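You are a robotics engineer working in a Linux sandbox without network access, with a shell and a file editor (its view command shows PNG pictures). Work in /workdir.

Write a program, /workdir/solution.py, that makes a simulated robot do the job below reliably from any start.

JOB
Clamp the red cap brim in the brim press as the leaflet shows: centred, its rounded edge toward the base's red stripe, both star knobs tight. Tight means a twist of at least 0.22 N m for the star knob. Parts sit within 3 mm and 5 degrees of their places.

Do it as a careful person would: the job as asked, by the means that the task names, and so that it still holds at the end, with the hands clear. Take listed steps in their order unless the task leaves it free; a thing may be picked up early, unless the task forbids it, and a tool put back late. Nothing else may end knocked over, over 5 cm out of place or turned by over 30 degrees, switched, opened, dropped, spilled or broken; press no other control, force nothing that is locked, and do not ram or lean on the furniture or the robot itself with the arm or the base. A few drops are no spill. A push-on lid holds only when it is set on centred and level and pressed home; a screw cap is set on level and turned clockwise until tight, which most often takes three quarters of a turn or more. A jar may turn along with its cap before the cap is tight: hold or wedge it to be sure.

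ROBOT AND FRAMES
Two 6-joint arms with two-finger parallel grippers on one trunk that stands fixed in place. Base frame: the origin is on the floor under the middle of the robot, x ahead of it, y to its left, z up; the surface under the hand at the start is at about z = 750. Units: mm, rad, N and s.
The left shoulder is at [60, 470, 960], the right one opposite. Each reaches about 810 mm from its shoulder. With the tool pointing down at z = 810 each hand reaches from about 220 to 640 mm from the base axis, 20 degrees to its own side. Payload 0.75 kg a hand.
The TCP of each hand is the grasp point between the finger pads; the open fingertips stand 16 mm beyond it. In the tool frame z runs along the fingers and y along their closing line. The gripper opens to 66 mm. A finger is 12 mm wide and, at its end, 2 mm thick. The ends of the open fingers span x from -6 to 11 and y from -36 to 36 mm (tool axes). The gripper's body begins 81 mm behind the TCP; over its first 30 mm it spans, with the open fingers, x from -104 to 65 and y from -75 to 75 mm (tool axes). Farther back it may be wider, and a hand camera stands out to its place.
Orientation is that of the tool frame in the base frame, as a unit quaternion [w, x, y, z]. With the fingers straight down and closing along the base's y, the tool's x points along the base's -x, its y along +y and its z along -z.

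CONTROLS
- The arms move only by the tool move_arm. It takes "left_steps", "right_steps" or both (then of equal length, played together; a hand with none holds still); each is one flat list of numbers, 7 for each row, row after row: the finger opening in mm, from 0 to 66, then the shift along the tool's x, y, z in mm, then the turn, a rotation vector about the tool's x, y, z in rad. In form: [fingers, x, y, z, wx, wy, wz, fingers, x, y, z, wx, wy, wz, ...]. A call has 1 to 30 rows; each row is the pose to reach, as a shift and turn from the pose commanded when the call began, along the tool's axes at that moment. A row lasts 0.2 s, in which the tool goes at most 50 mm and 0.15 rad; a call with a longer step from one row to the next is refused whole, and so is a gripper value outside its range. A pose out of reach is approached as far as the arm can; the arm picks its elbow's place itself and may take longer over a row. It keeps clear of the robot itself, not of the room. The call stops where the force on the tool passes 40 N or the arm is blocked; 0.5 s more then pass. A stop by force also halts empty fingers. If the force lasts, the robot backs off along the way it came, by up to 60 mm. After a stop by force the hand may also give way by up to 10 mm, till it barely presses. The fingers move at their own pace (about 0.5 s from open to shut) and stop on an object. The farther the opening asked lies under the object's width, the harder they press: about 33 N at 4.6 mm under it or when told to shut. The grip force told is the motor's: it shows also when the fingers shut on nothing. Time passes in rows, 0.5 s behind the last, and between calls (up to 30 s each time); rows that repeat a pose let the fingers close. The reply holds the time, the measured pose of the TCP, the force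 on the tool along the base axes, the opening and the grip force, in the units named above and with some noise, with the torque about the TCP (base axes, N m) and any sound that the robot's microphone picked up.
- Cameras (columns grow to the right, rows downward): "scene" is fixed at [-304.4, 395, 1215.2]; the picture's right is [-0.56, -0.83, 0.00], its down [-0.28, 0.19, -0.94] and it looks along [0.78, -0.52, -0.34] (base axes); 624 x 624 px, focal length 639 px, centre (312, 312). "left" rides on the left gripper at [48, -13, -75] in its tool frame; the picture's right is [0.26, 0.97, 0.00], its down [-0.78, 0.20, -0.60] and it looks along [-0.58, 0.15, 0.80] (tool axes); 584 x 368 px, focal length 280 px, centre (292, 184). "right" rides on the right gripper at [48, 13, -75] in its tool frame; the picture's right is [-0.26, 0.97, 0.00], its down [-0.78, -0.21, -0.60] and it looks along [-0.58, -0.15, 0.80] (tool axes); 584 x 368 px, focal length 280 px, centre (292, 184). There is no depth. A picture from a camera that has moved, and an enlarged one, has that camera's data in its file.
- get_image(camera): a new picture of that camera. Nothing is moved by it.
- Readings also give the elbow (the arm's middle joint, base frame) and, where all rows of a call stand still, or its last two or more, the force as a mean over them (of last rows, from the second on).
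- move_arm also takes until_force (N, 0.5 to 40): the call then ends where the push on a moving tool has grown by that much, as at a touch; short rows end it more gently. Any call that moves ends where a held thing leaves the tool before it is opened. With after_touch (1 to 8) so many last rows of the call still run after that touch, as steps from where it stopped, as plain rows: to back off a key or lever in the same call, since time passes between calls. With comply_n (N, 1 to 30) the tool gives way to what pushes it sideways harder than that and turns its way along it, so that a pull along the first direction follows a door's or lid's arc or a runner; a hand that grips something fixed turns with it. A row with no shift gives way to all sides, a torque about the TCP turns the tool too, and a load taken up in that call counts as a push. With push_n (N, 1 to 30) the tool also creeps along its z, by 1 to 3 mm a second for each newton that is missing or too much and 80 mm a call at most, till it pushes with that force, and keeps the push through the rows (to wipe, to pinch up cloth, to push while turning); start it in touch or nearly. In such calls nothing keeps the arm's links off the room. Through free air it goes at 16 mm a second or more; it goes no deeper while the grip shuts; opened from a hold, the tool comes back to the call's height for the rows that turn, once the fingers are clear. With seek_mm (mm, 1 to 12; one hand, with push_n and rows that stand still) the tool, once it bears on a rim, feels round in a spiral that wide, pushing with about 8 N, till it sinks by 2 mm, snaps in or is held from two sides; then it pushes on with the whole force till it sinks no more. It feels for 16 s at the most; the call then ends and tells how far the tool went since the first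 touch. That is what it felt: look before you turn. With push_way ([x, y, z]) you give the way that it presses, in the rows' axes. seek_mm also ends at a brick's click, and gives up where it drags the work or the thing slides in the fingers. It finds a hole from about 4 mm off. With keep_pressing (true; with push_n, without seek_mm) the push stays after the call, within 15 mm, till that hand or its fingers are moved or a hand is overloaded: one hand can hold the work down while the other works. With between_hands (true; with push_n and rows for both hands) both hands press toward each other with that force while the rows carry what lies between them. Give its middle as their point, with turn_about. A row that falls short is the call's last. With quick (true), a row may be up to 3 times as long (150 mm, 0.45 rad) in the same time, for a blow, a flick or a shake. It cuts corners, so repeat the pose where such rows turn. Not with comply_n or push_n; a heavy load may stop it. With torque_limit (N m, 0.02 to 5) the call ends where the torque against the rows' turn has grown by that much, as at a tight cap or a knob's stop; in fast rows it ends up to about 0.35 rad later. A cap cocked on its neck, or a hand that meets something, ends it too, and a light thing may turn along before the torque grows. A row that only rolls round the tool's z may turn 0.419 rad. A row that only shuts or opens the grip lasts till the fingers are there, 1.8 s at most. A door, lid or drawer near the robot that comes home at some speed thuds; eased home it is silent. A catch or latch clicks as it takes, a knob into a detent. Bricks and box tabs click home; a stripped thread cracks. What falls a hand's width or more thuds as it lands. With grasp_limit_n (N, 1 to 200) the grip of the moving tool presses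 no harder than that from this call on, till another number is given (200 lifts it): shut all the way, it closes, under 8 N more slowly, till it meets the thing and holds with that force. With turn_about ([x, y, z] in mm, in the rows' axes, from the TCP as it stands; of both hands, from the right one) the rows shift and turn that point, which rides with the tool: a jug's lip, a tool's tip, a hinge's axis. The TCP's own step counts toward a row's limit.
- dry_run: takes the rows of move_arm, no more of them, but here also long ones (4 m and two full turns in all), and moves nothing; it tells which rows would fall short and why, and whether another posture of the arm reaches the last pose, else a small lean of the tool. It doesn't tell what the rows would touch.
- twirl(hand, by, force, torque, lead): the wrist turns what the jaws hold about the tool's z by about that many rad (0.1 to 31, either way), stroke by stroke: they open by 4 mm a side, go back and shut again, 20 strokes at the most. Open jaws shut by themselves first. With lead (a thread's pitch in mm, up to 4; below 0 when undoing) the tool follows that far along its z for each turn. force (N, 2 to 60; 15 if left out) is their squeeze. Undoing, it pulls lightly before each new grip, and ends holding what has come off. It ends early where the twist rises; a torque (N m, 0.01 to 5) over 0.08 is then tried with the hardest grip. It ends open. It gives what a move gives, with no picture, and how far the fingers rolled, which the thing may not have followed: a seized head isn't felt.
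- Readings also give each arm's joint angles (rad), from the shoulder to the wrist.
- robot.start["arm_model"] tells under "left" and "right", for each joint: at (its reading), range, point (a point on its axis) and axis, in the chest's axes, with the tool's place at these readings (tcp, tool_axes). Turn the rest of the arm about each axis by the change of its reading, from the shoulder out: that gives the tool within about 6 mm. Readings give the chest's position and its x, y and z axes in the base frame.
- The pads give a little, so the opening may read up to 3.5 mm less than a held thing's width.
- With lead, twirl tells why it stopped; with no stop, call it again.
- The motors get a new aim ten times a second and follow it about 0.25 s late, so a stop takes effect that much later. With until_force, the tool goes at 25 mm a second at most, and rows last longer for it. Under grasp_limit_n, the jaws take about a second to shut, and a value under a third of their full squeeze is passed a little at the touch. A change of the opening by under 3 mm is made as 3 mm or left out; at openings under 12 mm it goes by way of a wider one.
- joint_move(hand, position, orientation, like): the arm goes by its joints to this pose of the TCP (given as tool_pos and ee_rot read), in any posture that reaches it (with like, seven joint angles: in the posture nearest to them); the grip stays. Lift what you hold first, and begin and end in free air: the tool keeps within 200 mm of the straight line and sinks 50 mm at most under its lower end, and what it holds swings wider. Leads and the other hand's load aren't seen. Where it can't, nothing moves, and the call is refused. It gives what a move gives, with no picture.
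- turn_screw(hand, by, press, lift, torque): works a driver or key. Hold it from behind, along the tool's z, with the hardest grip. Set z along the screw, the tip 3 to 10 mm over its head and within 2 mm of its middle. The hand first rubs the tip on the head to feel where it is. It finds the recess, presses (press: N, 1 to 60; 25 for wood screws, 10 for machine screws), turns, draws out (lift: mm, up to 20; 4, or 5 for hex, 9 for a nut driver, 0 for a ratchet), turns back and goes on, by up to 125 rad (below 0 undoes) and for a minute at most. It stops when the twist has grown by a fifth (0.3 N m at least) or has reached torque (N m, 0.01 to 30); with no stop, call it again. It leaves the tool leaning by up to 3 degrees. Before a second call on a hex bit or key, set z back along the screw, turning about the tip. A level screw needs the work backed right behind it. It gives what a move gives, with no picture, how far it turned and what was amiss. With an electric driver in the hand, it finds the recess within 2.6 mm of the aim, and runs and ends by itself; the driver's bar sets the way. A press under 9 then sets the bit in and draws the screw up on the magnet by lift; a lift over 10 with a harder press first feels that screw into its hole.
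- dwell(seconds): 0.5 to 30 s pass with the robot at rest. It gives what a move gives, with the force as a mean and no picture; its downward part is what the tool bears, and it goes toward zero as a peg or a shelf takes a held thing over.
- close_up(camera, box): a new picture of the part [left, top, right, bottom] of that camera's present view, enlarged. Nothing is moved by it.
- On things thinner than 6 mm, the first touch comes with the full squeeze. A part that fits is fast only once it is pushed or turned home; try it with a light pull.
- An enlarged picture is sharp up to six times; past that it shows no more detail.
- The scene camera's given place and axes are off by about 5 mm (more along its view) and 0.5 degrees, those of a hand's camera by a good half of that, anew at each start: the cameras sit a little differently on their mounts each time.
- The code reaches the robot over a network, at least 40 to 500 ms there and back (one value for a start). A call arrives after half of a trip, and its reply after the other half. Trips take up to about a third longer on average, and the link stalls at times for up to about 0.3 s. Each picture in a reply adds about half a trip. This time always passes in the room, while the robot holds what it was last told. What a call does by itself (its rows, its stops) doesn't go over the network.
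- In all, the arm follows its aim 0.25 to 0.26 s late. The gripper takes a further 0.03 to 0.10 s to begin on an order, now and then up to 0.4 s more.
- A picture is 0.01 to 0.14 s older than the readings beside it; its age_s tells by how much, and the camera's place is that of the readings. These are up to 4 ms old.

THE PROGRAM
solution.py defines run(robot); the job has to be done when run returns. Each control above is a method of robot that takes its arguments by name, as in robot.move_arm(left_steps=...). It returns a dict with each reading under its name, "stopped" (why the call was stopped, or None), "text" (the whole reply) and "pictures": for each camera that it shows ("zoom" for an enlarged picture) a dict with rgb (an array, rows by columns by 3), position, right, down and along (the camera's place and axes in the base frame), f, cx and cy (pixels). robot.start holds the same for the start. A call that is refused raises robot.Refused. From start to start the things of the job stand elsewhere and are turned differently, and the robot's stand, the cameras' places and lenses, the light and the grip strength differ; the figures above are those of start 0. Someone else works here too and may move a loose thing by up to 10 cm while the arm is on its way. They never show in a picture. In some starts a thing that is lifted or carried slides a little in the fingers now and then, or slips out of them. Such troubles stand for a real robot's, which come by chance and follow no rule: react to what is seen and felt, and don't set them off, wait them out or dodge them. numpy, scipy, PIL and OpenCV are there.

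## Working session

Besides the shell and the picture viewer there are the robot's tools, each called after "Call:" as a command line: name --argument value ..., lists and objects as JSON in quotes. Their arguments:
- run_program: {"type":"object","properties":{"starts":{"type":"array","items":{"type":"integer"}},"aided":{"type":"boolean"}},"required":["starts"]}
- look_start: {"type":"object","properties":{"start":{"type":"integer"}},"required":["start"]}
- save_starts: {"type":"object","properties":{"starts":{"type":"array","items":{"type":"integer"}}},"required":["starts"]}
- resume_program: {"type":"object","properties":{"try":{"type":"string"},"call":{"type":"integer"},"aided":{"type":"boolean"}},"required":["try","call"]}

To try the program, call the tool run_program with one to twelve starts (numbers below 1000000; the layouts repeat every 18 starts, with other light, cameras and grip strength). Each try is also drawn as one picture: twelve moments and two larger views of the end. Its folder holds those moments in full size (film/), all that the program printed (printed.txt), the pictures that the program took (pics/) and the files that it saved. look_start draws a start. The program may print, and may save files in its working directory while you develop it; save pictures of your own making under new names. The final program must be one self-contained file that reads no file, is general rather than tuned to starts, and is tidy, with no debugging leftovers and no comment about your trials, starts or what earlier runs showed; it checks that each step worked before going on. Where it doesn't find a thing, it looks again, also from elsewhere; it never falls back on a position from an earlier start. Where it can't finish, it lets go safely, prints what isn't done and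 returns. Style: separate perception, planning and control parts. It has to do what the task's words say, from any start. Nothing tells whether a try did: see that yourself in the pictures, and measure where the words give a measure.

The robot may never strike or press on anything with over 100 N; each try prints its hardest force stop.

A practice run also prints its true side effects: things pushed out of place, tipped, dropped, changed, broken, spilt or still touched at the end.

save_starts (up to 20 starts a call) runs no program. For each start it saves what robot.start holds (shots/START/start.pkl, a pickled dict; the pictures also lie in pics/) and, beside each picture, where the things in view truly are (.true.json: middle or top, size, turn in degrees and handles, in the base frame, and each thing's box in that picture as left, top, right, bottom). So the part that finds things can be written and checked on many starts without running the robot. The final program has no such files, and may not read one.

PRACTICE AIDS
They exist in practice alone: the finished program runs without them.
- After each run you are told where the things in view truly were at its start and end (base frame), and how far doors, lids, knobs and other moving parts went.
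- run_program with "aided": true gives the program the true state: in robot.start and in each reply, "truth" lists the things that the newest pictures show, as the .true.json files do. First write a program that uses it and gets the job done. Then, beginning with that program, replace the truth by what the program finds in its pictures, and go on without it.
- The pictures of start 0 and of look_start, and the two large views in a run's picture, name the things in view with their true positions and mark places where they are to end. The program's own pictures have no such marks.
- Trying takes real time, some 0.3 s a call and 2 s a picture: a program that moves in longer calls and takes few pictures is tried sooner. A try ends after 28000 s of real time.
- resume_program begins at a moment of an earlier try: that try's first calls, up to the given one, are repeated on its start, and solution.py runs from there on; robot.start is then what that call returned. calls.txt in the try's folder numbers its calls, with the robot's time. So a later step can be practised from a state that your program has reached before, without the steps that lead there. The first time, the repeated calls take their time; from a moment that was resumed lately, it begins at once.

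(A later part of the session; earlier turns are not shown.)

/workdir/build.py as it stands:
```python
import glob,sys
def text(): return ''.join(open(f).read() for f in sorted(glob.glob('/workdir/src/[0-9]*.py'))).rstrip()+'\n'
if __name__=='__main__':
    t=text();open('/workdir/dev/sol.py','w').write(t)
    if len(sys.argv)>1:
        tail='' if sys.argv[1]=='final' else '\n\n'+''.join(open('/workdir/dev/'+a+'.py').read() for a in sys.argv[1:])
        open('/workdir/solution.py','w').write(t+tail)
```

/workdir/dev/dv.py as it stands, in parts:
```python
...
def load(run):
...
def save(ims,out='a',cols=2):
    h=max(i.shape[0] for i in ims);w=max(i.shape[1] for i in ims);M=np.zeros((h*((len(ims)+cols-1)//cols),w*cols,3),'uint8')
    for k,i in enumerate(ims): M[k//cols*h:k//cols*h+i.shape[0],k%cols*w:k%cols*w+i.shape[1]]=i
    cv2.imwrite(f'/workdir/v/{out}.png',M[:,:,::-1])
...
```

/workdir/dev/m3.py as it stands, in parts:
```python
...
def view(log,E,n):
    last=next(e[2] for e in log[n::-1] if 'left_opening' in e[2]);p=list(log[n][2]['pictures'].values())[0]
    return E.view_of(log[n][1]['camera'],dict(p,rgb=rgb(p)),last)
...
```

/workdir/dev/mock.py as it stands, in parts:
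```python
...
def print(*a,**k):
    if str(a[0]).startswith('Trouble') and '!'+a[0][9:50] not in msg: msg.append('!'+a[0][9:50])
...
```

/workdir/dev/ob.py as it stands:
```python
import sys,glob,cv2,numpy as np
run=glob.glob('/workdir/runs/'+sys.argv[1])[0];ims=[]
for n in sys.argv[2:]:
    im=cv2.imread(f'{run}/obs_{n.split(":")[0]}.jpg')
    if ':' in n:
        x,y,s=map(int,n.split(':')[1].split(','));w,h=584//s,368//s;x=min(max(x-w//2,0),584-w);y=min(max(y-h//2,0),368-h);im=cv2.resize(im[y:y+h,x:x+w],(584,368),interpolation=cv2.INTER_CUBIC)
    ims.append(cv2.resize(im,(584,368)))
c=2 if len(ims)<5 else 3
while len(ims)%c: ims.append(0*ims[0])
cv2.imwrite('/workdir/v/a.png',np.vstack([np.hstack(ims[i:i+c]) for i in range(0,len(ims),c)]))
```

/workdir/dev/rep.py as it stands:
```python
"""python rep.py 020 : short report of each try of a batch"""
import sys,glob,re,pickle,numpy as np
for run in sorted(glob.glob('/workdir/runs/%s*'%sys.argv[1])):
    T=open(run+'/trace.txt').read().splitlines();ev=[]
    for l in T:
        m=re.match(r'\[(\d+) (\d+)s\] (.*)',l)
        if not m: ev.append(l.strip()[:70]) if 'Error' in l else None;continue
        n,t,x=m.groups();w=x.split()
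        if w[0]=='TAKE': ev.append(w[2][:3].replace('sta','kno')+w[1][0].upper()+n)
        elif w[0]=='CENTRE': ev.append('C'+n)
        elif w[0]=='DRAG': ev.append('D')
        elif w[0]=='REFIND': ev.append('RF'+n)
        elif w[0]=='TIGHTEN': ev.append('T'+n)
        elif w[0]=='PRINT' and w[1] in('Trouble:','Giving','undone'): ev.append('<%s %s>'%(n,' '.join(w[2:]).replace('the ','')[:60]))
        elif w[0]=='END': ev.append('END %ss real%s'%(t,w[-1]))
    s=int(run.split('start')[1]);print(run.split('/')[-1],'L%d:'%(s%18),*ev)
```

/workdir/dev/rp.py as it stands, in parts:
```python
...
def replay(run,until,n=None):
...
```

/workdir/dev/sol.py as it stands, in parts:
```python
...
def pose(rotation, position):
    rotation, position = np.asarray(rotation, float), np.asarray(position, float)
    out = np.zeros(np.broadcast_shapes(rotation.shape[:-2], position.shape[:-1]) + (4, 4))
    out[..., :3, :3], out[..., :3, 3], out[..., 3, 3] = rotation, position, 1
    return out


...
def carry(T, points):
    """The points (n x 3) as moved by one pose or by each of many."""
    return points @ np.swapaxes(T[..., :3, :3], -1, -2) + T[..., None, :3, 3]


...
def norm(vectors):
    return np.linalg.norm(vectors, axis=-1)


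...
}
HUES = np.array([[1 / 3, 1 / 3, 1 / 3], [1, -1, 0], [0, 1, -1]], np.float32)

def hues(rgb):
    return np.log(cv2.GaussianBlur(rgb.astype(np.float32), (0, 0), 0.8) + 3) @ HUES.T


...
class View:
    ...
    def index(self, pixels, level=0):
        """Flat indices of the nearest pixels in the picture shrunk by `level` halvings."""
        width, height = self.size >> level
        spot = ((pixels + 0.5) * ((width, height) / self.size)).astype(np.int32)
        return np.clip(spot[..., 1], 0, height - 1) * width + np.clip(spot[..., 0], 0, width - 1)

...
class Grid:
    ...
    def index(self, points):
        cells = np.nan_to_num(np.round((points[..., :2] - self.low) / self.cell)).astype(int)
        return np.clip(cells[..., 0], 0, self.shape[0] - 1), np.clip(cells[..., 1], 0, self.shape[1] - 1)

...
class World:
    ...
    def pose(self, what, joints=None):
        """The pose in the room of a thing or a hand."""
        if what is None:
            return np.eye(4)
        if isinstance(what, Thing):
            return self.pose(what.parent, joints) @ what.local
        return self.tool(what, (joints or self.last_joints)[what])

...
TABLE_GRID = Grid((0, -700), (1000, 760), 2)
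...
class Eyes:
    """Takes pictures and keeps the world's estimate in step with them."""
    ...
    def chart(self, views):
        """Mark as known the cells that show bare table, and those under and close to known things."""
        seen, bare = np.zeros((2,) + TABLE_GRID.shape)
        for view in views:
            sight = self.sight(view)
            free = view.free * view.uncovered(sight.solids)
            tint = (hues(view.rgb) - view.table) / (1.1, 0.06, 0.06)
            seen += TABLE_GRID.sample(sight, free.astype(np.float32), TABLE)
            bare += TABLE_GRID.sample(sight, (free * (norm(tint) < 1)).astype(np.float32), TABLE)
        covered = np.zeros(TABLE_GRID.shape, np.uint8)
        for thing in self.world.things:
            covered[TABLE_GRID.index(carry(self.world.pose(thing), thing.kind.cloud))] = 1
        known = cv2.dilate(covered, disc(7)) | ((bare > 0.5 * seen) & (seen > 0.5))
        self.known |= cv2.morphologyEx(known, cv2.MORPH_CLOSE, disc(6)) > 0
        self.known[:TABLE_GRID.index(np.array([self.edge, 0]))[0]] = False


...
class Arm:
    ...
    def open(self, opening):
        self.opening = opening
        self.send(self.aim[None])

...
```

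View /workdir/v/a.png

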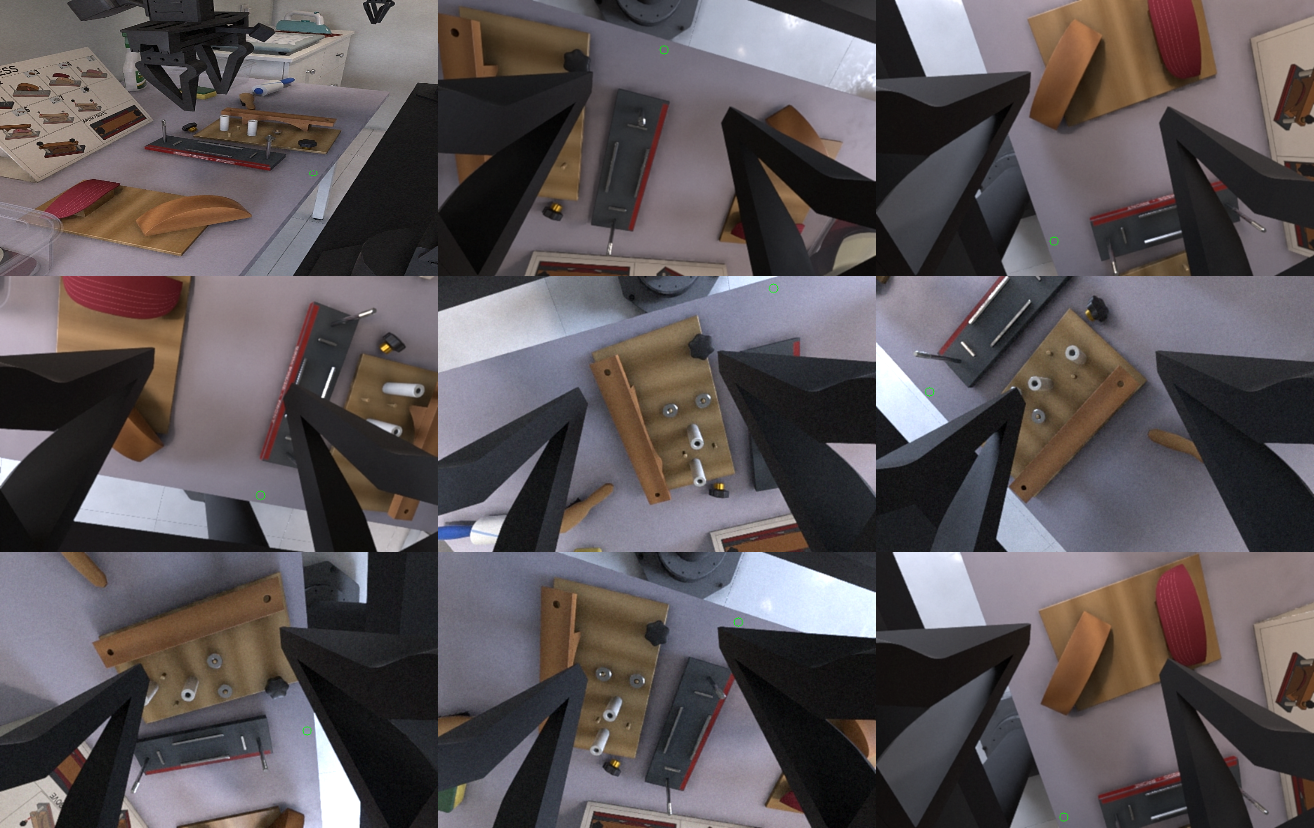

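```bash
cd /workdir; python - <<'E'
import sys;sys.path.insert(0,'/workdir/dev');from ed import *
sub('40','''            tint = (hues(view.rgb) - view.table) / (1.1, 0.06, 0.06)
''','''            tint = (hues(view.rgb) - view.table) @ np.array(TABLE_TINTS).T
''')
sub('28','''HUES = np''','''# Scales of the table's own variety: in shade, from warm to cool light, and across that.
TABLE_TINTS = ((0.9, 0, 0), (0, 6, 6), (0, 12.5, -12.5))
HUES = np''')
E
python build.py; cd dev; cat > b11.py <<'E'
from rp import *
import sol
_c=Eyes.chart;ims=[]
def ch(s,views):
    out=[]
    for M in (((.91,0,0),(0,16.7,0),(0,0,16.7)),TABLE_TINTS):
        sol.TABLE_TINTS=M;s.known[:]=False;_c(s,views);out.append(s.known.copy())
    im=np.dstack([out[0]*120,out[1]*200,out[0]*200]).astype('uint8')
    for t in s.world.things: im[TABLE_GRID.index(carry(s.world.pose(t),t.kind.cloud))]=255
    ims.append(im[::-1,::-1][80:440,30:-30]);raise Halt
Eyes.chart=ch
for r in sys.argv[2:]: replay(r,60,0)
save(ims,sys.argv[1],1)
E
export OMP_NUM_THREADS=1; (python b11.py c 027_start93 027_start105 027_start98 & python b11.py d 027_start100 027_start102 027_start91; wait); python -c "
import cv2,numpy as np
cv2.imwrite('/workdir/v/a.png',np.hstack([cv2.imread('/workdir/v/%s.png'%n) for n in 'cd']))"
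```

```text
(no output)
```

View /workdir/v/a.png

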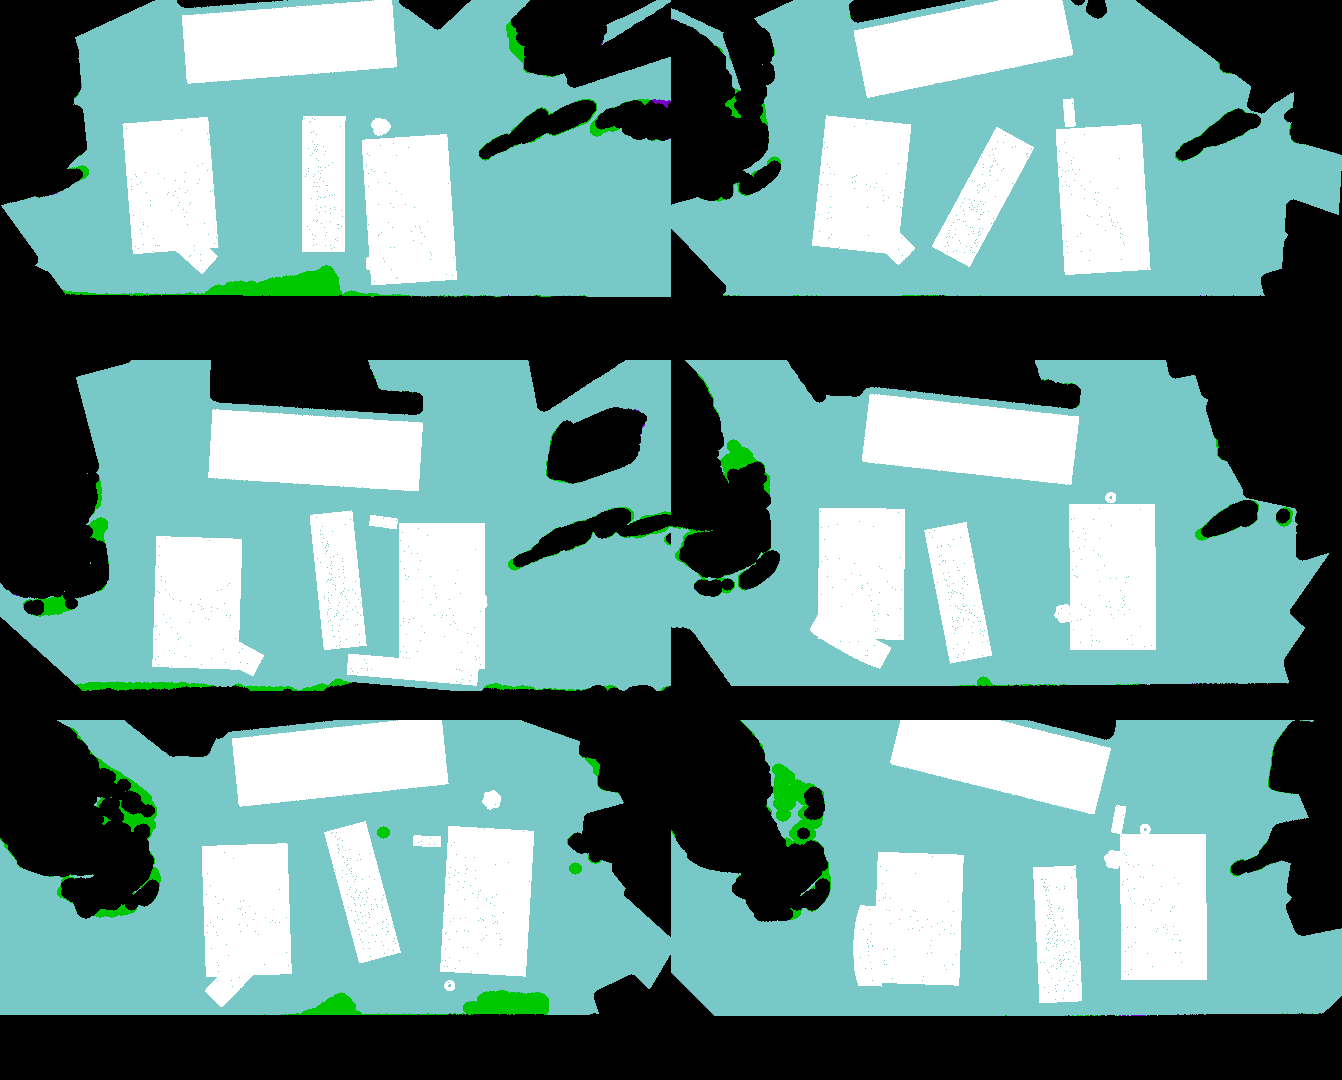

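```bash
cd /workdir && python build.py log x_job
```

```text
(no output)
```

Call:
run_program --starts '[111,123,113,114,115,117,122]' --aided true

```text
start 111: the program ran to its end; ended at 1174 s after 475 calls; force stops 0; side effects: none; picture: runs/028_start111/film.png
truly, at the start (base frame, mm): press base middle [473.0, 55.0, 796.0], turned 180.0 degrees; lower mould middle [364.0, 341.0, 783.0], turned -132.0 degrees; cap brim middle [529.0, 365.0, 788.0], turned -85.0 degrees; upper mould middle [426.0, -176.0, 780.0], turned 4.0 degrees; stop sleeve middle [518.0, -91.0, 785.0], turned -66.0 degrees; washer middle [397.0, -57.0, 769.0], turned -86.0 degrees; stop sleeve middle [448.0, -83.0, 785.0], turned -64.0 degrees; washer middle [401.0, -112.0, 769.0], turned -86.0 degrees; star knob middle [585.0, -58.0, 765.0], turned 6.0 degrees; star knob middle [315.0, -47.0, 771.0], turned -87.0 degrees; clamp board middle [421.0, -116.0, 761.0], turned -86.0 degrees; cap brush middle [559.0, -328.0, 766.0], turned -62.0 degrees
truly, at the end (base frame, mm): press base middle [399.0, 84.0, 796.0], turned -152.0 degrees; lower mould middle [398.0, 84.0, 789.0], turned -152.0 degrees; cap brim middle [401.0, 79.0, 798.0], turned -152.0 degrees; upper mould middle [400.0, 83.0, 810.0], turned 28.0 degrees; stop sleeve middle [497.0, 136.0, 791.0], turned -41.0 degrees; washer middle [498.0, 136.0, 833.0], turned -85.0 degrees; stop sleeve middle [300.0, 31.0, 791.0], turned -50.0 degrees; washer middle [300.0, 32.0, 833.0], turned -87.0 degrees; star knob middle [498.0, 136.0, 847.0], turned 62.0 degrees; star knob middle [300.0, 31.0, 847.0], turned -104.0 degrees; brim board middle [469.0, 360.0, 777.0], turned -85.0 degrees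; box lid middle [613.0, 608.0, 850.0], turned -88.0 degrees; lint roller roll middle [572.0, -507.0, 776.0], turned to 0.0 degrees (shut 0.0, open 360.0); lint roller middle [565.0, -558.0, 776.0], turned 82.0 degrees; cap brush middle [559.0, -328.0, 766.0], turned -62.0 degrees
truly, parts that move: lint roller roll turns from 0 (shut) to 360 (open) degrees: 0 at the start, 0 to 0 on the way, 0 at the end
475 undone []

start 123: the program ran to its end; ended at 1079 s after 503 calls; force stops 0; side effects: none; picture: runs/028_start123/film.png
truly, at the start (base frame, mm): press base middle [397.0, 23.0, 796.0], turned -174.0 degrees; lower mould middle [265.0, 253.0, 783.0], turned 61.0 degrees; cap brim middle [413.0, 301.0, 788.0], turned -92.0 degrees; upper mould middle [217.0, -126.0, 776.0], turned 85.0 degrees; stop sleeve middle [513.0, -69.0, 760.0], turned 172.0 degrees; washer middle [345.0, -125.0, 769.0], turned -90.0 degrees; stop sleeve middle [397.0, -141.0, 785.0], turned -134.0 degrees; washer middle [345.0, -180.0, 769.0], turned -90.0 degrees; star knob middle [274.0, -161.0, 771.0], turned -162.0 degrees; star knob middle [353.0, -258.0, 771.0], turned -148.0 degrees; clamp board middle [365.0, -185.0, 761.0], turned -90.0 degrees; brim board middle [353.0, 304.0, 777.0], turned -92.0 degrees; cap brush middle [459.0, -378.0, 766.0], turned -62.0 degrees
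truly, at the end (base frame, mm): press base middle [312.0, 43.0, 796.0], turned 125.0 degrees; lower mould middle [312.0, 43.0, 789.0], turned 125.0 degrees; cap brim middle [308.0, 40.0, 798.0], turned 125.0 degrees; upper mould middle [313.0, 43.0, 810.0], turned 125.0 degrees; stop sleeve middle [377.0, -49.0, 791.0], turned -12.0 degrees; washer middle [249.0, 135.0, 833.0], turned -40.0 degrees; stop sleeve middle [249.0, 135.0, 791.0], turned -129.0 degrees; washer middle [377.0, -49.0, 833.0], turned -52.0 degrees; star knob middle [376.0, -49.0, 847.0], turned -155.0 degrees; star knob middle [249.0, 135.0, 847.0], turned -119.0 degrees; box lid middle [513.0, 558.0, 850.0], turned -88.0 degrees; brim board middle [353.0, 304.0, 777.0], turned -92.0 degrees; cap brush middle [459.0, -378.0, 766.0], turned -62.0 degrees; lint roller roll middle [472.0, -557.0, 776.0], turned to 0.0 degrees (shut 0.0, open 360.0); storage box middle [513.0, 558.0, 800.0], turned -88.0 degrees; lint roller middle [465.0, -608.0, 776.0], turned 82.0 degrees
truly, parts that move: lint roller roll turns from 0 (shut) to 360 (open) degrees: 0 at the start, 0 to 0 on the way, 0 at the end
279 Trouble: the star knob is not where it should be.
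503 undone []

start 113: the program ran to its end; ended at 1096 s after 494 calls; force stops 0; side effects: none; picture: runs/028_start113/film.png
truly, at the start (base frame, mm): press base middle [401.0, 8.0, 796.0], turned -150.0 degrees; lower mould middle [337.0, 296.0, 783.0], turned -19.0 degrees; cap brim middle [464.0, 246.0, 788.0], turned -101.0 degrees; upper mould middle [395.0, -280.0, 780.0], turned 4.0 degrees; stop sleeve middle [421.0, -194.0, 785.0], turned -128.0 degrees; washer middle [367.0, -162.0, 769.0], turned -86.0 degrees; stop sleeve middle [312.0, -239.0, 785.0], turned 11.0 degrees; washer middle [371.0, -217.0, 769.0], turned -86.0 degrees; star knob middle [282.0, -155.0, 771.0], turned 85.0 degrees; star knob middle [519.0, -170.0, 771.0], turned 154.0 degrees; clamp board middle [391.0, -220.0, 761.0], turned -86.0 degrees; brim board middle [405.0, 257.0, 777.0], turned -101.0 degrees; cap brush middle [509.0, -428.0, 766.0], turned -62.0 degrees; brim press leaflet middle [716.0, 133.0, 883.0], turned -106.0 degrees
truly, at the end (base frame, mm): press base middle [346.0, -33.0, 796.0], turned 155.0 degrees; lower mould middle [346.0, -33.0, 789.0], turned -25.0 degrees; cap brim middle [344.0, -39.0, 798.0], turned 155.0 degrees; upper mould middle [347.0, -33.0, 810.0], turned -25.0 degrees; stop sleeve middle [448.0, -80.0, 791.0], turned -92.0 degrees; washer middle [245.0, 15.0, 833.0], turned -50.0 degrees; stop sleeve middle [245.0, 15.0, 791.0], turned -8.0 degrees; washer middle [447.0, -81.0, 833.0], turned -71.0 degrees; star knob middle [447.0, -80.0, 847.0], turned 69.0 degrees; star knob middle [245.0, 14.0, 847.0], turned -152.0 degrees; box lid middle [563.0, 508.0, 850.0], turned -88.0 degrees; baseball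 cap middle [594.0, 504.0, 824.0], its own corners [[465.0, 584.0, 788.0], [465.0, 441.0, 777.0], [673.0, 430.0, 810.0], [670.0, 566.0, 832.0]], 71% lying open; baseball cap middle [572.0, 514.0, 799.0], its own corners [[423.0, 580.0, 765.0], [433.0, 430.0, 763.0], [643.0, 438.0, 765.0], [700.0, 607.0, 812.0]], 68% lying open; cap brush middle [509.0, -428.0, 766.0], turned -62.0 degrees; brim board middle [405.0, 257.0, 777.0], turned -101.0 degrees; storage box middle [563.0, 508.0, 800.0], turned -88.0 degrees
truly, parts that move: lint roller roll turns from 0 (shut) to 360 (open) degrees: 0 at the start, 0 to 0 on the way, 0 at the end
494 undone []

start 114: the program ran to its end; ended at 978 s after 500 calls; force stops 0; side effects: none; picture: runs/028_start114/film.png
truly, at the start (base frame, mm): press base middle [373.0, -7.0, 796.0], turned 158.0 degrees; lower mould middle [279.0, 306.0, 781.0], turned -88.0 degrees; cap brim middle [454.0, 201.0, 788.0], turned -86.0 degrees; upper mould middle [439.0, -332.0, 780.0], turned 7.0 degrees; stop sleeve middle [564.0, -227.0, 785.0], turned 70.0 degrees; washer middle [404.0, -216.0, 769.0], turned -83.0 degrees; stop sleeve middle [484.0, -219.0, 785.0], turned 97.0 degrees; washer middle [411.0, -270.0, 769.0], turned -83.0 degrees; star knob middle [304.0, -189.0, 765.0], turned -113.0 degrees; star knob middle [300.0, -286.0, 771.0], turned -140.0 degrees; clamp board middle [431.0, -273.0, 761.0], turned -83.0 degrees; cap brush middle [509.0, -478.0, 766.0], turned -62.0 degrees; brim board middle [395.0, 196.0, 777.0], turned -86.0 degrees; sponge middle [690.0, -535.0, 766.0]; brim press leaflet middle [721.0, -120.0, 883.0], turned -93.0 degrees; lint roller roll middle [522.0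, -657.0, 776.0], turned to 0.0 degrees (shut 0.0, open 360.0)
truly, at the end (base frame, mm): press base middle [367.0, -41.0, 796.0], turned 144.0 degrees; lower mould middle [367.0, -40.0, 789.0], turned 144.0 degrees; cap brim middle [364.0, -43.0, 798.0], turned 144.0 degrees; upper mould middle [366.0, -41.0, 810.0], turned -36.0 degrees; stop sleeve middle [458.0, -107.0, 791.0], turned 20.0 degrees; washer middle [276.0, 25.0, 833.0], turned -4.0 degrees; stop sleeve middle [277.0, 25.0, 791.0], turned 152.0 degrees; washer middle [458.0, -107.0, 833.0], turned -139.0 degrees; star knob middle [457.0, -107.0, 847.0], turned -45.0 degrees; star knob middle [276.0, 25.0, 847.0], turned -135.0 degrees; box lid middle [563.0, 458.0, 850.0], turned -88.0 degrees; baseball cap middle [594.0, 454.0, 824.0], its own corners [[465.0, 534.0, 788.0], [465.0, 391.0, 777.0], [673.0, 380.0, 810.0], [670.0, 516.0, 832.0]], 71% lying open; baseball cap middle [572.0, 464.0, 799.0], its own corners [[423.0, 530.0, 765.0], [433.0, 380.0, 763.0], [643.0, 388.0, 765.0], [700.0, 557.0, 812.0]], 68% lying open; baseball cap middle [569.0, 464.0, 796.0], its own corners [[433.0, 536.0, 756.0], [439.0, 382.0, 756.0], [647.0, 403.0, 764.0], [648.0, 538.0, 766.0]], 70% lying open; cap brush middle [509.0, -478.0, 766.0], turned -62.0 degrees; clamp board middle [431.0, -273.0, 761.0], turned -83.0 degrees
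truly, parts that move: lint roller roll turns from 0 (shut) to 360 (open) degrees: 0 at the start, 0 to 0 on the way, 0 at the end
500 undone []

start 115: the program ran to its end; ended at 303 s after 140 calls; force stops 0; side effects: none; picture: runs/028_start115/film.png
truly, at the start (base frame, mm): press base middle [560.0, 68.0, 796.0], turned -115.0 degrees; lower mould middle [385.0, 303.0, 783.0], turned 70.0 degrees; cap brim middle [542.0, 322.0, 788.0], turned -92.0 degrees; upper mould middle [463.0, -248.0, 780.0], turned 1.0 degrees; stop sleeve middle [480.0, -161.0, 785.0], turned -14.0 degrees; washer middle [442.0, -128.0, 769.0], turned -89.0 degrees; stop sleeve middle [566.0, -192.0, 785.0], turned -143.0 degrees; washer middle [442.0, -183.0, 769.0], turned -89.0 degrees; star knob middle [272.0, -118.0, 763.0], turned 46.0 degrees; star knob middle [327.0, -184.0, 771.0], turned 130.0 degrees; brim board middle [482.0, 325.0, 777.0], turned -92.0 degrees; clamp board middle [463.0, -188.0, 761.0], turned -89.0 degrees
truly, at the end (base frame, mm): press base middle [360.0, 31.0, 796.0], turned -65.0 degrees; lower mould middle [437.0, 278.0, 781.0], turned 65.0 degrees; cap brim middle [542.0, 322.0, 788.0], turned -92.0 degrees; upper mould middle [463.0, -250.0, 780.0], turned 1.0 degrees; stop sleeve middle [479.0, -163.0, 785.0], turned -13.0 degrees; washer middle [440.0, -131.0, 769.0], turned -88.0 degrees; stop sleeve middle [564.0, -193.0, 785.0], turned -142.0 degrees; washer middle [441.0, -186.0, 769.0], turned -88.0 degrees; star knob middle [272.0, -118.0, 763.0], turned 46.0 degrees; star knob middle [326.0, -188.0, 771.0], turned 131.0 degrees; brim board middle [483.0, 324.0, 777.0], turned -92.0 degrees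; box lid middle [613.0, 558.0, 850.0], turned -88.0 degrees; cap brush middle [559.0, -378.0, 766.0], turned -62.0 degrees; baseball cap middle [644.0, 555.0, 824.0], its own corners [[515.0, 634.0, 788.0], [515.0, 491.0, 777.0], [723.0, 480.0, 810.0], [720.0, 616.0, 832.0]], 71% lying open; lint roller roll middle [572.0, -557.0, 776.0], turned to 0.0 degrees (shut 0.0, open 360.0); baseball cap middle [622.0, 564.0, 799.0], its own corners [[473.0, 630.0, 765.0], [483.0, 480.0, 763.0], [693.0, 488.0, 765.0], [750.0, 657.0, 812.0]], 68% lying open
truly, parts that move: lint roller roll turns from 0 (shut) to 360 (open) degrees: 0 at the start, 0 to 0 on the way, 0 at the end
115 Trouble: the left arm was stopped: stopped in row 3 (left hand): the held thing left the tool; the commanded pose is now the measured one.
125 Trouble: no hand can take hold of the lower mould.
131 Trouble: no hand can take hold of the lower mould.
137 Trouble: no hand can take hold of the lower mould.
137 Giving up: the lower mould would not go to its place
140 undone ['lower mould', 'brim', 'sleeve', 'sleeve', 'upper mould', 'washer', 'washer', 'star knob', 'star knob']

start 117: the program ran to its end; ended at 935 s after 428 calls; force stops 0; side effects: none; picture: runs/028_start117/film.png
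truly, at the start (base frame, mm): press base middle [442.0, 23.0, 796.0], turned -76.0 degrees; lower mould middle [246.0, 216.0, 783.0], turned 93.0 degrees; cap brim middle [408.0, 269.0, 788.0], turned -94.0 degrees; upper mould middle [432.0, -296.0, 776.0], turned 178.0 degrees; stop sleeve middle [523.0, -172.0, 777.0], turned 38.0 degrees; washer middle [333.0, -169.0, 769.0], turned -92.0 degrees; stop sleeve middle [227.0, -166.0, 785.0], turned -6.0 degrees; washer middle [330.0, -224.0, 769.0], turned -92.0 degrees; star knob middle [402.0, -177.0, 771.0], turned -171.0 degrees; star knob middle [217.0, -223.0, 771.0], turned 132.0 degrees; clamp board middle [350.0, -230.0, 761.0], turned -92.0 degrees; brim board middle [348.0, 273.0, 777.0], turned -94.0 degrees; cap brush middle [459.0, -428.0, 766.0], turned -62.0 degrees
truly, at the end (base frame, mm): press base middle [339.0, -25.0, 796.0], turned -30.0 degrees; lower mould middle [339.0, -25.0, 789.0], turned 150.0 degrees; cap brim middle [341.0, -22.0, 798.0], turned -30.0 degrees; upper mould middle [340.0, -26.0, 810.0], turned 150.0 degrees; stop sleeve middle [241.0, 30.0, 791.0], turned 129.0 degrees; washer middle [242.0, 31.0, 833.0], turned -75.0 degrees; stop sleeve middle [436.0, -80.0, 791.0], turned 25.0 degrees; washer middle [437.0, -80.0, 833.0], turned -77.0 degrees; star knob middle [436.0, -81.0, 847.0], turned -160.0 degrees; star knob middle [242.0, 30.0, 847.0], turned -157.0 degrees; box lid middle [513.0, 508.0, 850.0], turned -88.0 degrees; baseball cap middle [544.0, 504.0, 824.0], its own corners [[415.0, 584.0, 788.0], [415.0, 441.0, 777.0], [623.0, 430.0, 810.0], [620.0, 566.0, 832.0]], 71% lying open; baseball cap middle [522.0, 514.0, 799.0], its own corners [[373.0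, 580.0, 765.0], [383.0, 430.0, 763.0], [593.0, 438.0, 765.0], [650.0, 607.0, 812.0]], 68% lying open; cap brush middle [459.0, -428.0, 766.0], turned -62.0 degrees; storage box middle [513.0, 508.0, 800.0], turned -88.0 degrees; brim board middle [348.0, 273.0, 777.0], turned -94.0 degrees
truly, parts that move: lint roller roll turns from 0 (shut) to 360 (open) degrees: 0 at the start, 0 to 0 on the way, 0 at the end
428 undone []

start 122: the program ran to its end; ended at 1080 s after 522 calls; force stops 0; side effects: none; picture: runs/028_start122/film.png
truly, at the start (base frame, mm): press base middle [432.0, 11.0, 796.0], turned -152.0 degrees; lower mould middle [356.0, 231.0, 783.0], turned -3.0 degrees; cap brim middle [508.0, 221.0, 788.0], turned -95.0 degrees; upper mould middle [465.0, -295.0, 780.0], turned 0.0 degrees; stop sleeve middle [500.0, -231.0, 785.0], turned -72.0 degrees; washer middle [445.0, -175.0, 769.0], turned -90.0 degrees; stop sleeve middle [599.0, -157.0, 785.0], turned -32.0 degrees; washer middle [445.0, -230.0, 769.0], turned -90.0 degrees; star knob middle [334.0, -136.0, 765.0], turned 27.0 degrees; star knob middle [309.0, -226.0, 763.0], turned -160.0 degrees; clamp board middle [465.0, -235.0, 761.0], turned -90.0 degrees; brim board middle [448.0, 226.0, 777.0], turned -95.0 degrees; cap brush middle [559.0, -428.0, 766.0], turned -62.0 degrees
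truly, at the end (base frame, mm): press base middle [393.0, -23.0, 796.0], turned 134.0 degrees; lower mould middle [392.0, -23.0, 789.0], turned -46.0 degrees; cap brim middle [388.0, -27.0, 798.0], turned 134.0 degrees; upper mould middle [392.0, -22.0, 810.0], turned -46.0 degrees; stop sleeve middle [314.0, 57.0, 791.0], turned -30.0 degrees; washer middle [315.0, 58.0, 833.0], turned -15.0 degrees; stop sleeve middle [470.0, -103.0, 791.0], turned -19.0 degrees; washer middle [470.0, -103.0, 833.0], turned -157.0 degrees; star knob middle [471.0, -103.0, 847.0], turned -10.0 degrees; star knob middle [315.0, 58.0, 847.0], turned 126.0 degrees; box lid middle [613.0, 508.0, 850.0], turned -88.0 degrees; cap brush middle [559.0, -428.0, 766.0], turned -62.0 degrees; baseball cap middle [622.0, 514.0, 799.0], its own corners [[473.0, 580.0, 765.0], [483.0, 430.0, 763.0], [693.0, 438.0, 765.0], [750.0, 607.0, 812.0]], 68% lying open; baseball cap middle [619.0, 514.0, 796.0], its own corners [[483.0, 586.0, 756.0], [489.0, 432.0, 756.0], [697.0, 453.0, 764.0], [698.0, 588.0, 766.0]], 70% lying open; clamp board middle [464.0, -235.0, 761.0], turned -90.0 degrees; brim board middle [449.0, 227.0, 777.0], turned -95.0 degrees
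truly, parts that move: lint roller roll turns from 0 (shut) to 360 (open) degrees: 0 at the start, 0 to 0 on the way, 0 at the end
206 Trouble: the right arm was stopped: stopped in row 3 (right hand): the held thing left the tool; the commanded pose is now the measured one.
522 undone []
```

```bash
cd /workdir && python dev/rep.py 028; awk -F'[][ ]' '$2>=106 && $2<=126' runs/028_start115/trace.txt | cut -c1-170 | head -40; python dev/ob.py 028_start115 114 120 122 124; cat src/20_shapes.py
```

```text
028_start111 L3: D RF51 D RF72 mouL78 lefB94 rigS113 rigS130 lefS144 mouU165 rigW192 lefW208 knoS227 T245 knoS325 knoS343 knoS358 T381 <475 []> END 1173s real2744
028_start113 L5: D RF55 D RF76 D RF96 D RF118 mouL125 lefB143 rigS162 rigS179 mouU199 rigW228 rigW249 knoS267 T285 knoS362 T401 <494 []> END 1096s real2701
028_start114 L6: D RF55 mouL62 lefB78 lefB102 rigB127 rigS146 rigS162 mouU182 rigW208 rigW223 knoS244 T270 knoS345 knoS360 C382 C397 T409 <500 []> END 978s real2504
028_start115 L7: D RF54 D RF81 D RF99 mouL106 <115 left arm was stopped: stopped in row 3 (left hand): held thi> RF118 <125 no hand can take hold of lower mould.> <131 no hand can take hold of lower mould.> <137 no hand can take hold of lower mould.> <137 up: lower mould would not go to its place> <140 ['lower mould', 'brim', 'sleeve', 'sleeve', 'upper mould', '> END 303s real598
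028_start117 L9: D RF59 mouL66 lefB81 rigS101 rigS118 C138 mouU152 rigW179 rigW194 knoS209 T235 knoS315 T338 <428 []> END 934s real2430
028_start122 L14: D RF58 D RF78 D RF102 mouL108 lefB140 rigS160 rigS177 mouU197 <206 right arm was stopped: stopped in row 3 (right hand): held t> RF209 mouU217 rigW250 rigW266 knoS281 T299 knoS386 knoS403 T425 <522 []> END 1080s real2604
028_start123 L15: D RF55 D RF82 mouL89 lefB108 rigS128 rigS145 RF176 mouU182 C214 rigW226 rigW245 knoS260 knoS274 <279 star knob is not where it should be.> RF280 knoS287 T305 knoS382 T408 <503 []> END 1078s real2567
[106 235s] see left 101 B60 B0 star100 star68 wash45
[106 235s] see left 103 B47 B98 B100 uppe94 lowe96 slee94 wash94 wash54
[106 235s] see left 106 B55 star81
[106 235s] cand press base 86@[356, 35, 795] 56@[335, 78, 796]
[106 235s] see left 101 pres83 pres80 B100 slee80 star97 star82
[106 235s] see left 103 pres79 pres89 B96 B100 uppe100 lowe100 slee96 wash93 wash51
[106 235s] see left 106 pres88 pres87 B71 star80
[106 235s] FILL lower mould
[106 235s] PRINT    miss lower mould [-233.8  138.5   -5.5] [  0.4   0.1 -45.2]
[106 235s] TAKE lower mould left 
[107 246s]   at left [380.4 302.8 882.9] miss [ 1.2 -2.2 -0.3] tilt 1 F [6.0, -3.5, -1.7] op 65.9
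[108 246s] see left 108 pres83 pres89 B97 B100 lowe98 brim100 star94 wash52
[109 249s]   at left [380.9 306.2 832.4] miss [ 1.   1.  -0.6] tilt 0 F [0.8, -0.8, 2.1] op 65.9
[110 249s] see left 110 pres64 pres72 B100 lowe98 brim100
[111 251s]   at left [380.2 304.5 792.1] miss [ 0.1 -0.8 -0.2] tilt 0 F [1.8, 0.1, 2.9] op 65.9
[113 254s]   at left [379.2 303.5 841.2] miss [-0.8 -0.7  0. ] tilt 0 F [-0.2, 1.6, -6.1] op 45.5
[114 254s] see left 114 pres76 pres77 B98 lowe96 brim94
[114 254s] SET_DOWN lower mould lower mould
[115 257s] PRINT Trouble: the left arm was stopped: stopped in row 3 (left hand): the held thing left the tool; the commanded pose is now the measured one.
[118 261s]   at left [383.  298.8 946.2] miss [ 2.2 -1.3  6.2] tilt 1 F [-0.2, -0.3, -4.4] op 65.9
[118 261s] REFIND lower mould 
[120 265s]   at left [450.9 351.7 920.3] miss [0.9 0.9 0.2] tilt 14 F [0.7, -0.7, 3.1] op 65.9
[122 271s]   at left [311.5 230.8 918.3] miss [ 1.5 -0.1 -1.7] tilt 14 F [-5.3, 4.0, 0.1] op 65.9
[124 274s]   at left [379.6 289.8 919.7] miss [-0.4 -1.2 -0.3] tilt 29 F [5.8, -2.2, -1.4] op 65.9
[125 274s] see left 121 B88 brim100
[125 274s] see left 123 pres82 pres82 B61 brim99
[125 274s] see left 125 pres89 B86 brim98
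[125 274s] cand lower mould 95@[432, 282, 782] 20@[350, 36, 788]
[125 274s] see left 121 B99 lowe97 brim100
[125 274s] see left 123 pres83 pres83 B62 lowe97 brim100
[125 274s] see left 125 pres89 B99 lowe96 brim100
[125 274s] PRINT    miss lower mould [-209.8  159.    17.3] [-83.7  39.6 -39.2]
[125 274s] PRINT Trouble: no hand can take hold of the lower mould.
[126 278s]   at left [378.  291.1 939.3] miss [-1.6  1.2 -0.7] tilt 28 F [0.0, -0.8, -4.8] op 65.9

# ======================================================================================
# Geometry: the shapes of the things (origin under the middle, long side along x)
# ======================================================================================

class Mesh:
    """A solid made of lofts. A loft is a stack of outlines; a hollow one closes on itself."""

    def __init__(self, *lofts, hollow=()):
        vertices, faces = [], []
        for outlines, looped in [(a, False) for a in lofts] + [(a, True) for a in hollow]:
            outlines = np.asarray(outlines, float)
            index = np.arange(outlines[..., 0].size).reshape(outlines.shape[:2])
            a, d = (index, np.roll(index, -1, 0)) if looped else (index[:-1], index[1:])
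            b, c = np.roll(a, -1, 1), np.roll(d, -1, 1)
            corners = [(a, b, c), (a, c, d)]
            if not looped:
                first, last = index[0], index[-1]
                corners += [(first[0], first[2:], first[1:-1]), (last[0], last[1:-1], last[2:])]
            triangles = np.vstack([np.stack(np.broadcast_arrays(*three), -1).reshape(-1, 3)
                                   for three in corners])
            points = outlines.reshape(-1, 3)
            if np.linalg.det(points[triangles] - points.mean(0)).sum() < 0:
                triangles = triangles[:, ::-1]
            faces.append(triangles + sum(map(len, vertices)))
            vertices.append(points)
        self.vertices, self.faces = np.vstack(vertices), np.vstack(faces)
        self.middle = (self.vertices.min(0) + self.vertices.max(0)) / 2
        self.radius = norm(self.vertices - self.middle).max()
        a, b, c = np.moveaxis(self.vertices[self.faces], 1, 0)
        self.areas, self.normals = norm(np.cross(b - a, c - a)) / 2, unit(np.cross(b - a, c - a))
        sides = np.sort(self.faces[:, [0, 1, 1, 2, 2, 0]].reshape(-1, 2), 1)
        order = np.lexsort(sides.T)
        pairs = (order // 3).reshape(-1, 2)
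        bend = (self.normals[pairs[:, 0]] * self.normals[pairs[:, 1]]).sum(1)
        bent = bend < 0.99999
        self.edges, self.edge_faces = sides[order[::2]][bent], pairs[bent]
        self.creased = bend[bent] < 0.8

    def scatter(self, count):
        """Points spread evenly over the surface, and the normals there."""
        steps = np.arange(count) + 0.5
        face = np.searchsorted(np.cumsum(self.areas), steps / count * self.areas.sum())
        u, v = np.sqrt(steps * 0.7548777 % 1)[:, None], (steps * 0.5698403 % 1)[:, None]
        a, b, c = np.moveaxis(self.vertices[self.faces[face]], 1, 0)
        return a + u * (b - a) + u * v * (c - b), self.normals[face]


def stack(*levels):
    """A loft of rectangles, each given as (z, x from, x to, y from, y to)."""
    return [[(a, c, z), (b, c, z), (b, d, z), (a, d, z)] for z, a, b, c, d in levels]


def block(half_x, half_y, bottom, top, x=0.0, y=0.0):
    return stack(*[(z, x - half_x, x + half_x, y - half_y, y + half_y) for z in (bottom, top)])


def ribbon(x, half_y, bottom, top):
    """A loft along x of upright rectangles."""
    x, y, bottom, top = np.broadcast_arrays(x, half_y, bottom, top)
    return np.stack([np.c_[x, -y, bottom], np.c_[x, y, bottom], np.c_[x, y, top], np.c_[x, -y, top]], 1)


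def lathe(profile, sides=32, x=0.0, y=0.0):
    """A turned loft from (radius, z) pairs; a third number is the height of six lobes."""
    angle = np.arange(sides) * 2 * np.pi / sides
    rings = [(radius + sum(lobes) * np.cos(6 * angle), z) for radius, z, *lobes in profile]
    return [np.c_[x + r * np.cos(angle), y + r * np.sin(angle), np.full(sides, z)] for r, z in rings]


def tube(outer, inner, height, outer_chamfer, inner_chamfer):
    a, b = outer_chamfer, inner_chamfer
    return lathe([(outer - a, 0), (outer, a), (outer, height - a), (outer - a, height),
                  (inner + b, height), (inner, height - b), (inner, b), (inner + b, 0)])


PLATE_TOP, STUD_X, STUD_TOP = 14.0, 112.0, 93.0
BAR_BOTTOM, BAR_TOP = 29.0, 43.0
SLEEVE_LENGTH, WASHER_THICKNESS, KNOB_HEIGHT = 54.0, 3.0, 26.0
BOARD_TOP, PITCH = 8.0, 1.25


def base_mesh():
    lofts = [block(135, 42, 0, PLATE_TOP), block(130, 4.5, PLATE_TOP, PLATE_TOP + 0.1, y=-36)]
    for side in (-1, 1):
        lofts += [lathe([(3.8, PLATE_TOP), (3.9, STUD_TOP - 1), (2.9, STUD_TOP)], 20, x=side * STUD_X),
                  block(50, 1.9, PLATE_TOP, PLATE_TOP + 4.5, y=side * 26.8),
                  block(1.9, 16, PLATE_TOP, PLATE_TOP + 4.5, x=side * 83.5)]
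    return Mesh(*lofts)


def lower_mould_mesh():
    x = 95 * np.sin(np.linspace(-1, 1, 25) * np.arcsin(79.6 / 95))
    return Mesh(ribbon(x, 23, 0, np.sqrt(95 ** 2 - x ** 2) - 45))


def upper_mould_mesh():
    x = np.linspace(-69.7, 69.7, 19)
    arch = np.r_[0, np.sqrt(98 ** 2 - x ** 2) - 68.9, 0]
    holes = [lathe([(4.7, BAR_TOP - 0.05), (4.7, BAR_TOP + 0.02)], 20, x=side * STUD_X) for side in (-1, 1)]
    return Mesh(block(130, 20, BAR_BOTTOM, BAR_TOP),
                ribbon(np.r_[-77.2, x, 77.2], 20.05, arch, BAR_BOTTOM + 0.5), *holes)


def brim_mesh():
    """A curved shell; the rounded edge is toward -y and the section at x = 0 is centred."""
    t = np.sin(np.linspace(-1, 1, 41) * np.pi / 2)
    angle = t * np.arcsin(76.2 / 97.7)
    front = 38.7 - 67.8 * np.maximum(1 - np.abs(t) ** 2.52, 0) ** (1 / 2.17)
    back = 29.2 + 9.8 * t ** 2

    def edge(y, radius):
        return np.c_[radius * np.sin(angle), y, radius * np.cos(angle) - 59.9]

    return Mesh(np.stack([edge(front, 95.3), edge(back, 95.3), edge(back, 97.7), edge(front, 97.7)], 1))


def knob_mesh():
    star = lathe([(9.9, 9.5), (17.35, 12.8, 1.5), (17.35, 22.8, 1.5), (16.2, 24, 1.4), (3, KNOB_HEIGHT)], 48)
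    return Mesh(star, hollow=[lathe([(9.4, 0), (9.9, 0.5), (9.9, 9.5), (4.3, 9.5), (4.3, 1), (5.3, 0)], 24)])


def finger_mesh(side, levels, margin=0.0):
    """One finger in the tool's axes with the gripper shut."""
    return Mesh(stack(*[(z + margin * (z > 0), a - margin, b + margin, side * (c - margin), side * (d + margin))
                        for z, a, b, c, d in levels]))


FINGER_TIP = [(16, -1.8, 8.2, -0.1, 1.5), (-36, -20, 18.4, 4.9, 25)]
FINGER_ROOT = [(-36.1, -21, 19, 5, 27), (-42, -27, 23.5, 5.5, 27), (-52, -32, 26, 6.5, 27), (-82, -32, 26, 9, 27)]
[ WARN:0@0.013] global loadsave.cpp:275 findDecoder imread_('/workdir/runs/028_start115/obs_120.jpg'): can't open/read file: check file path/integrity
Traceback (most recent call last):
  File "/workdir/dev/ob.py", line 7, in <module>
    ims.append(cv2.resize(im,(584,368)))
               ~~~~~~~~~~^^^^^^^^^^^^^^
cv2.error: OpenCV(4.12.0) /io/opencv/modules/imgproc/src/resize.cpp:4208: error: (-215:Assertion failed) !ssize.empty() in function 'resize'
```

View /workdir/runs/028_start115/film.png

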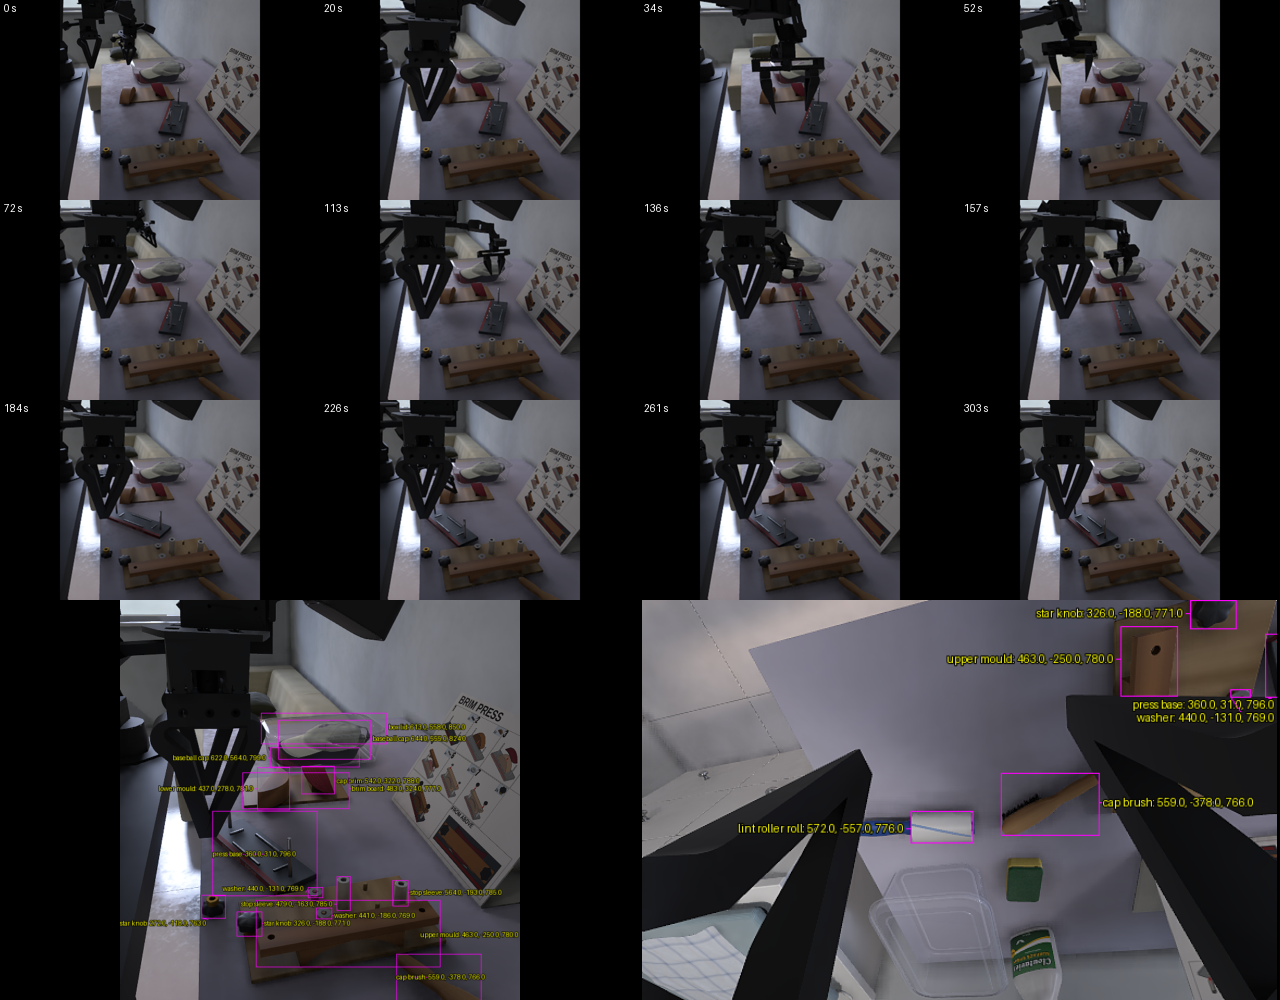

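```bash
cd /workdir/dev && cat > slips.py <<'E'
import glob,pickle,numpy as np
for run in sorted(glob.glob('/workdir/runs/0[12]*')):
    try: log=pickle.load(open(run+'/log.pkl','rb'))
    except Exception: continue
    for i,e in enumerate(log):
        if 'held thing left' in str(e[2].get('stopped')):
            h='left' if 'left hand' in e[2]['stopped'] else 'right'
            p=np.array(e[2][h+'_tool_pos']);prev=None
            for j in range(i-1,0,-1):
                T=[t for t in log[j][2].get('truth',[]) if 'centre' in t and h+'_tool_pos' in log[j][2]]
                if T and 'get_image'==log[j][0]:
                    t=min(T,key=lambda t:np.linalg.norm(np.subtract(t['centre'],log[j][2][h+'_tool_pos'])));prev=t;break
            after=None
            for j in range(i+1,min(i+16,len(log))):
                if log[j][0]=='get_image':
                    T=[t for t in log[j][2].get('truth',[]) if prev and t['name']==prev['name']]
                    if T: after=min(T,key=lambda t:np.linalg.norm(np.subtract(t['centre'][:2],p[:2])))
            print(run[14:],i,'t%.0f'%e[2]['clock'],e[2]['stopped'][11:17],p.round().astype(int),prev and (prev['name'],prev['centre'],prev.get('tilt')),'->',after and (after['centre'],after.get('tilt')))
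E
python slips.py | cut -c1-220; ls /workdir/runs | wc -l
```

```text
023_start61 276 t607 row 14 [358 -41 898] None -> None
023_start64 97 t235 row 24 [  0 -41 851] None -> None
024_start70 63 t183 row 23 [392 -62 798] None -> None
026_start74 67 t188 row 1  [294 -10 788] None -> None
026_start74 82 t215 row 8  [292 -30 792] None -> None
026_start74 100 t256 row 11 [483  62 793] None -> None
026_start83 47 t144 row 15 [333  15 791] None -> None
026_start84 63 t170 row 6  [495  79 788] None -> None
027_start105 153 t362 row 6  [499 -95 936] None -> None
027_start93 132 t322 row 6  [527 360 864] None -> None
028_start115 115 t257 row 3  [384 295 891] None -> None
028_start122 206 t439 row 3  [ 468 -292  918] None -> None
100
```

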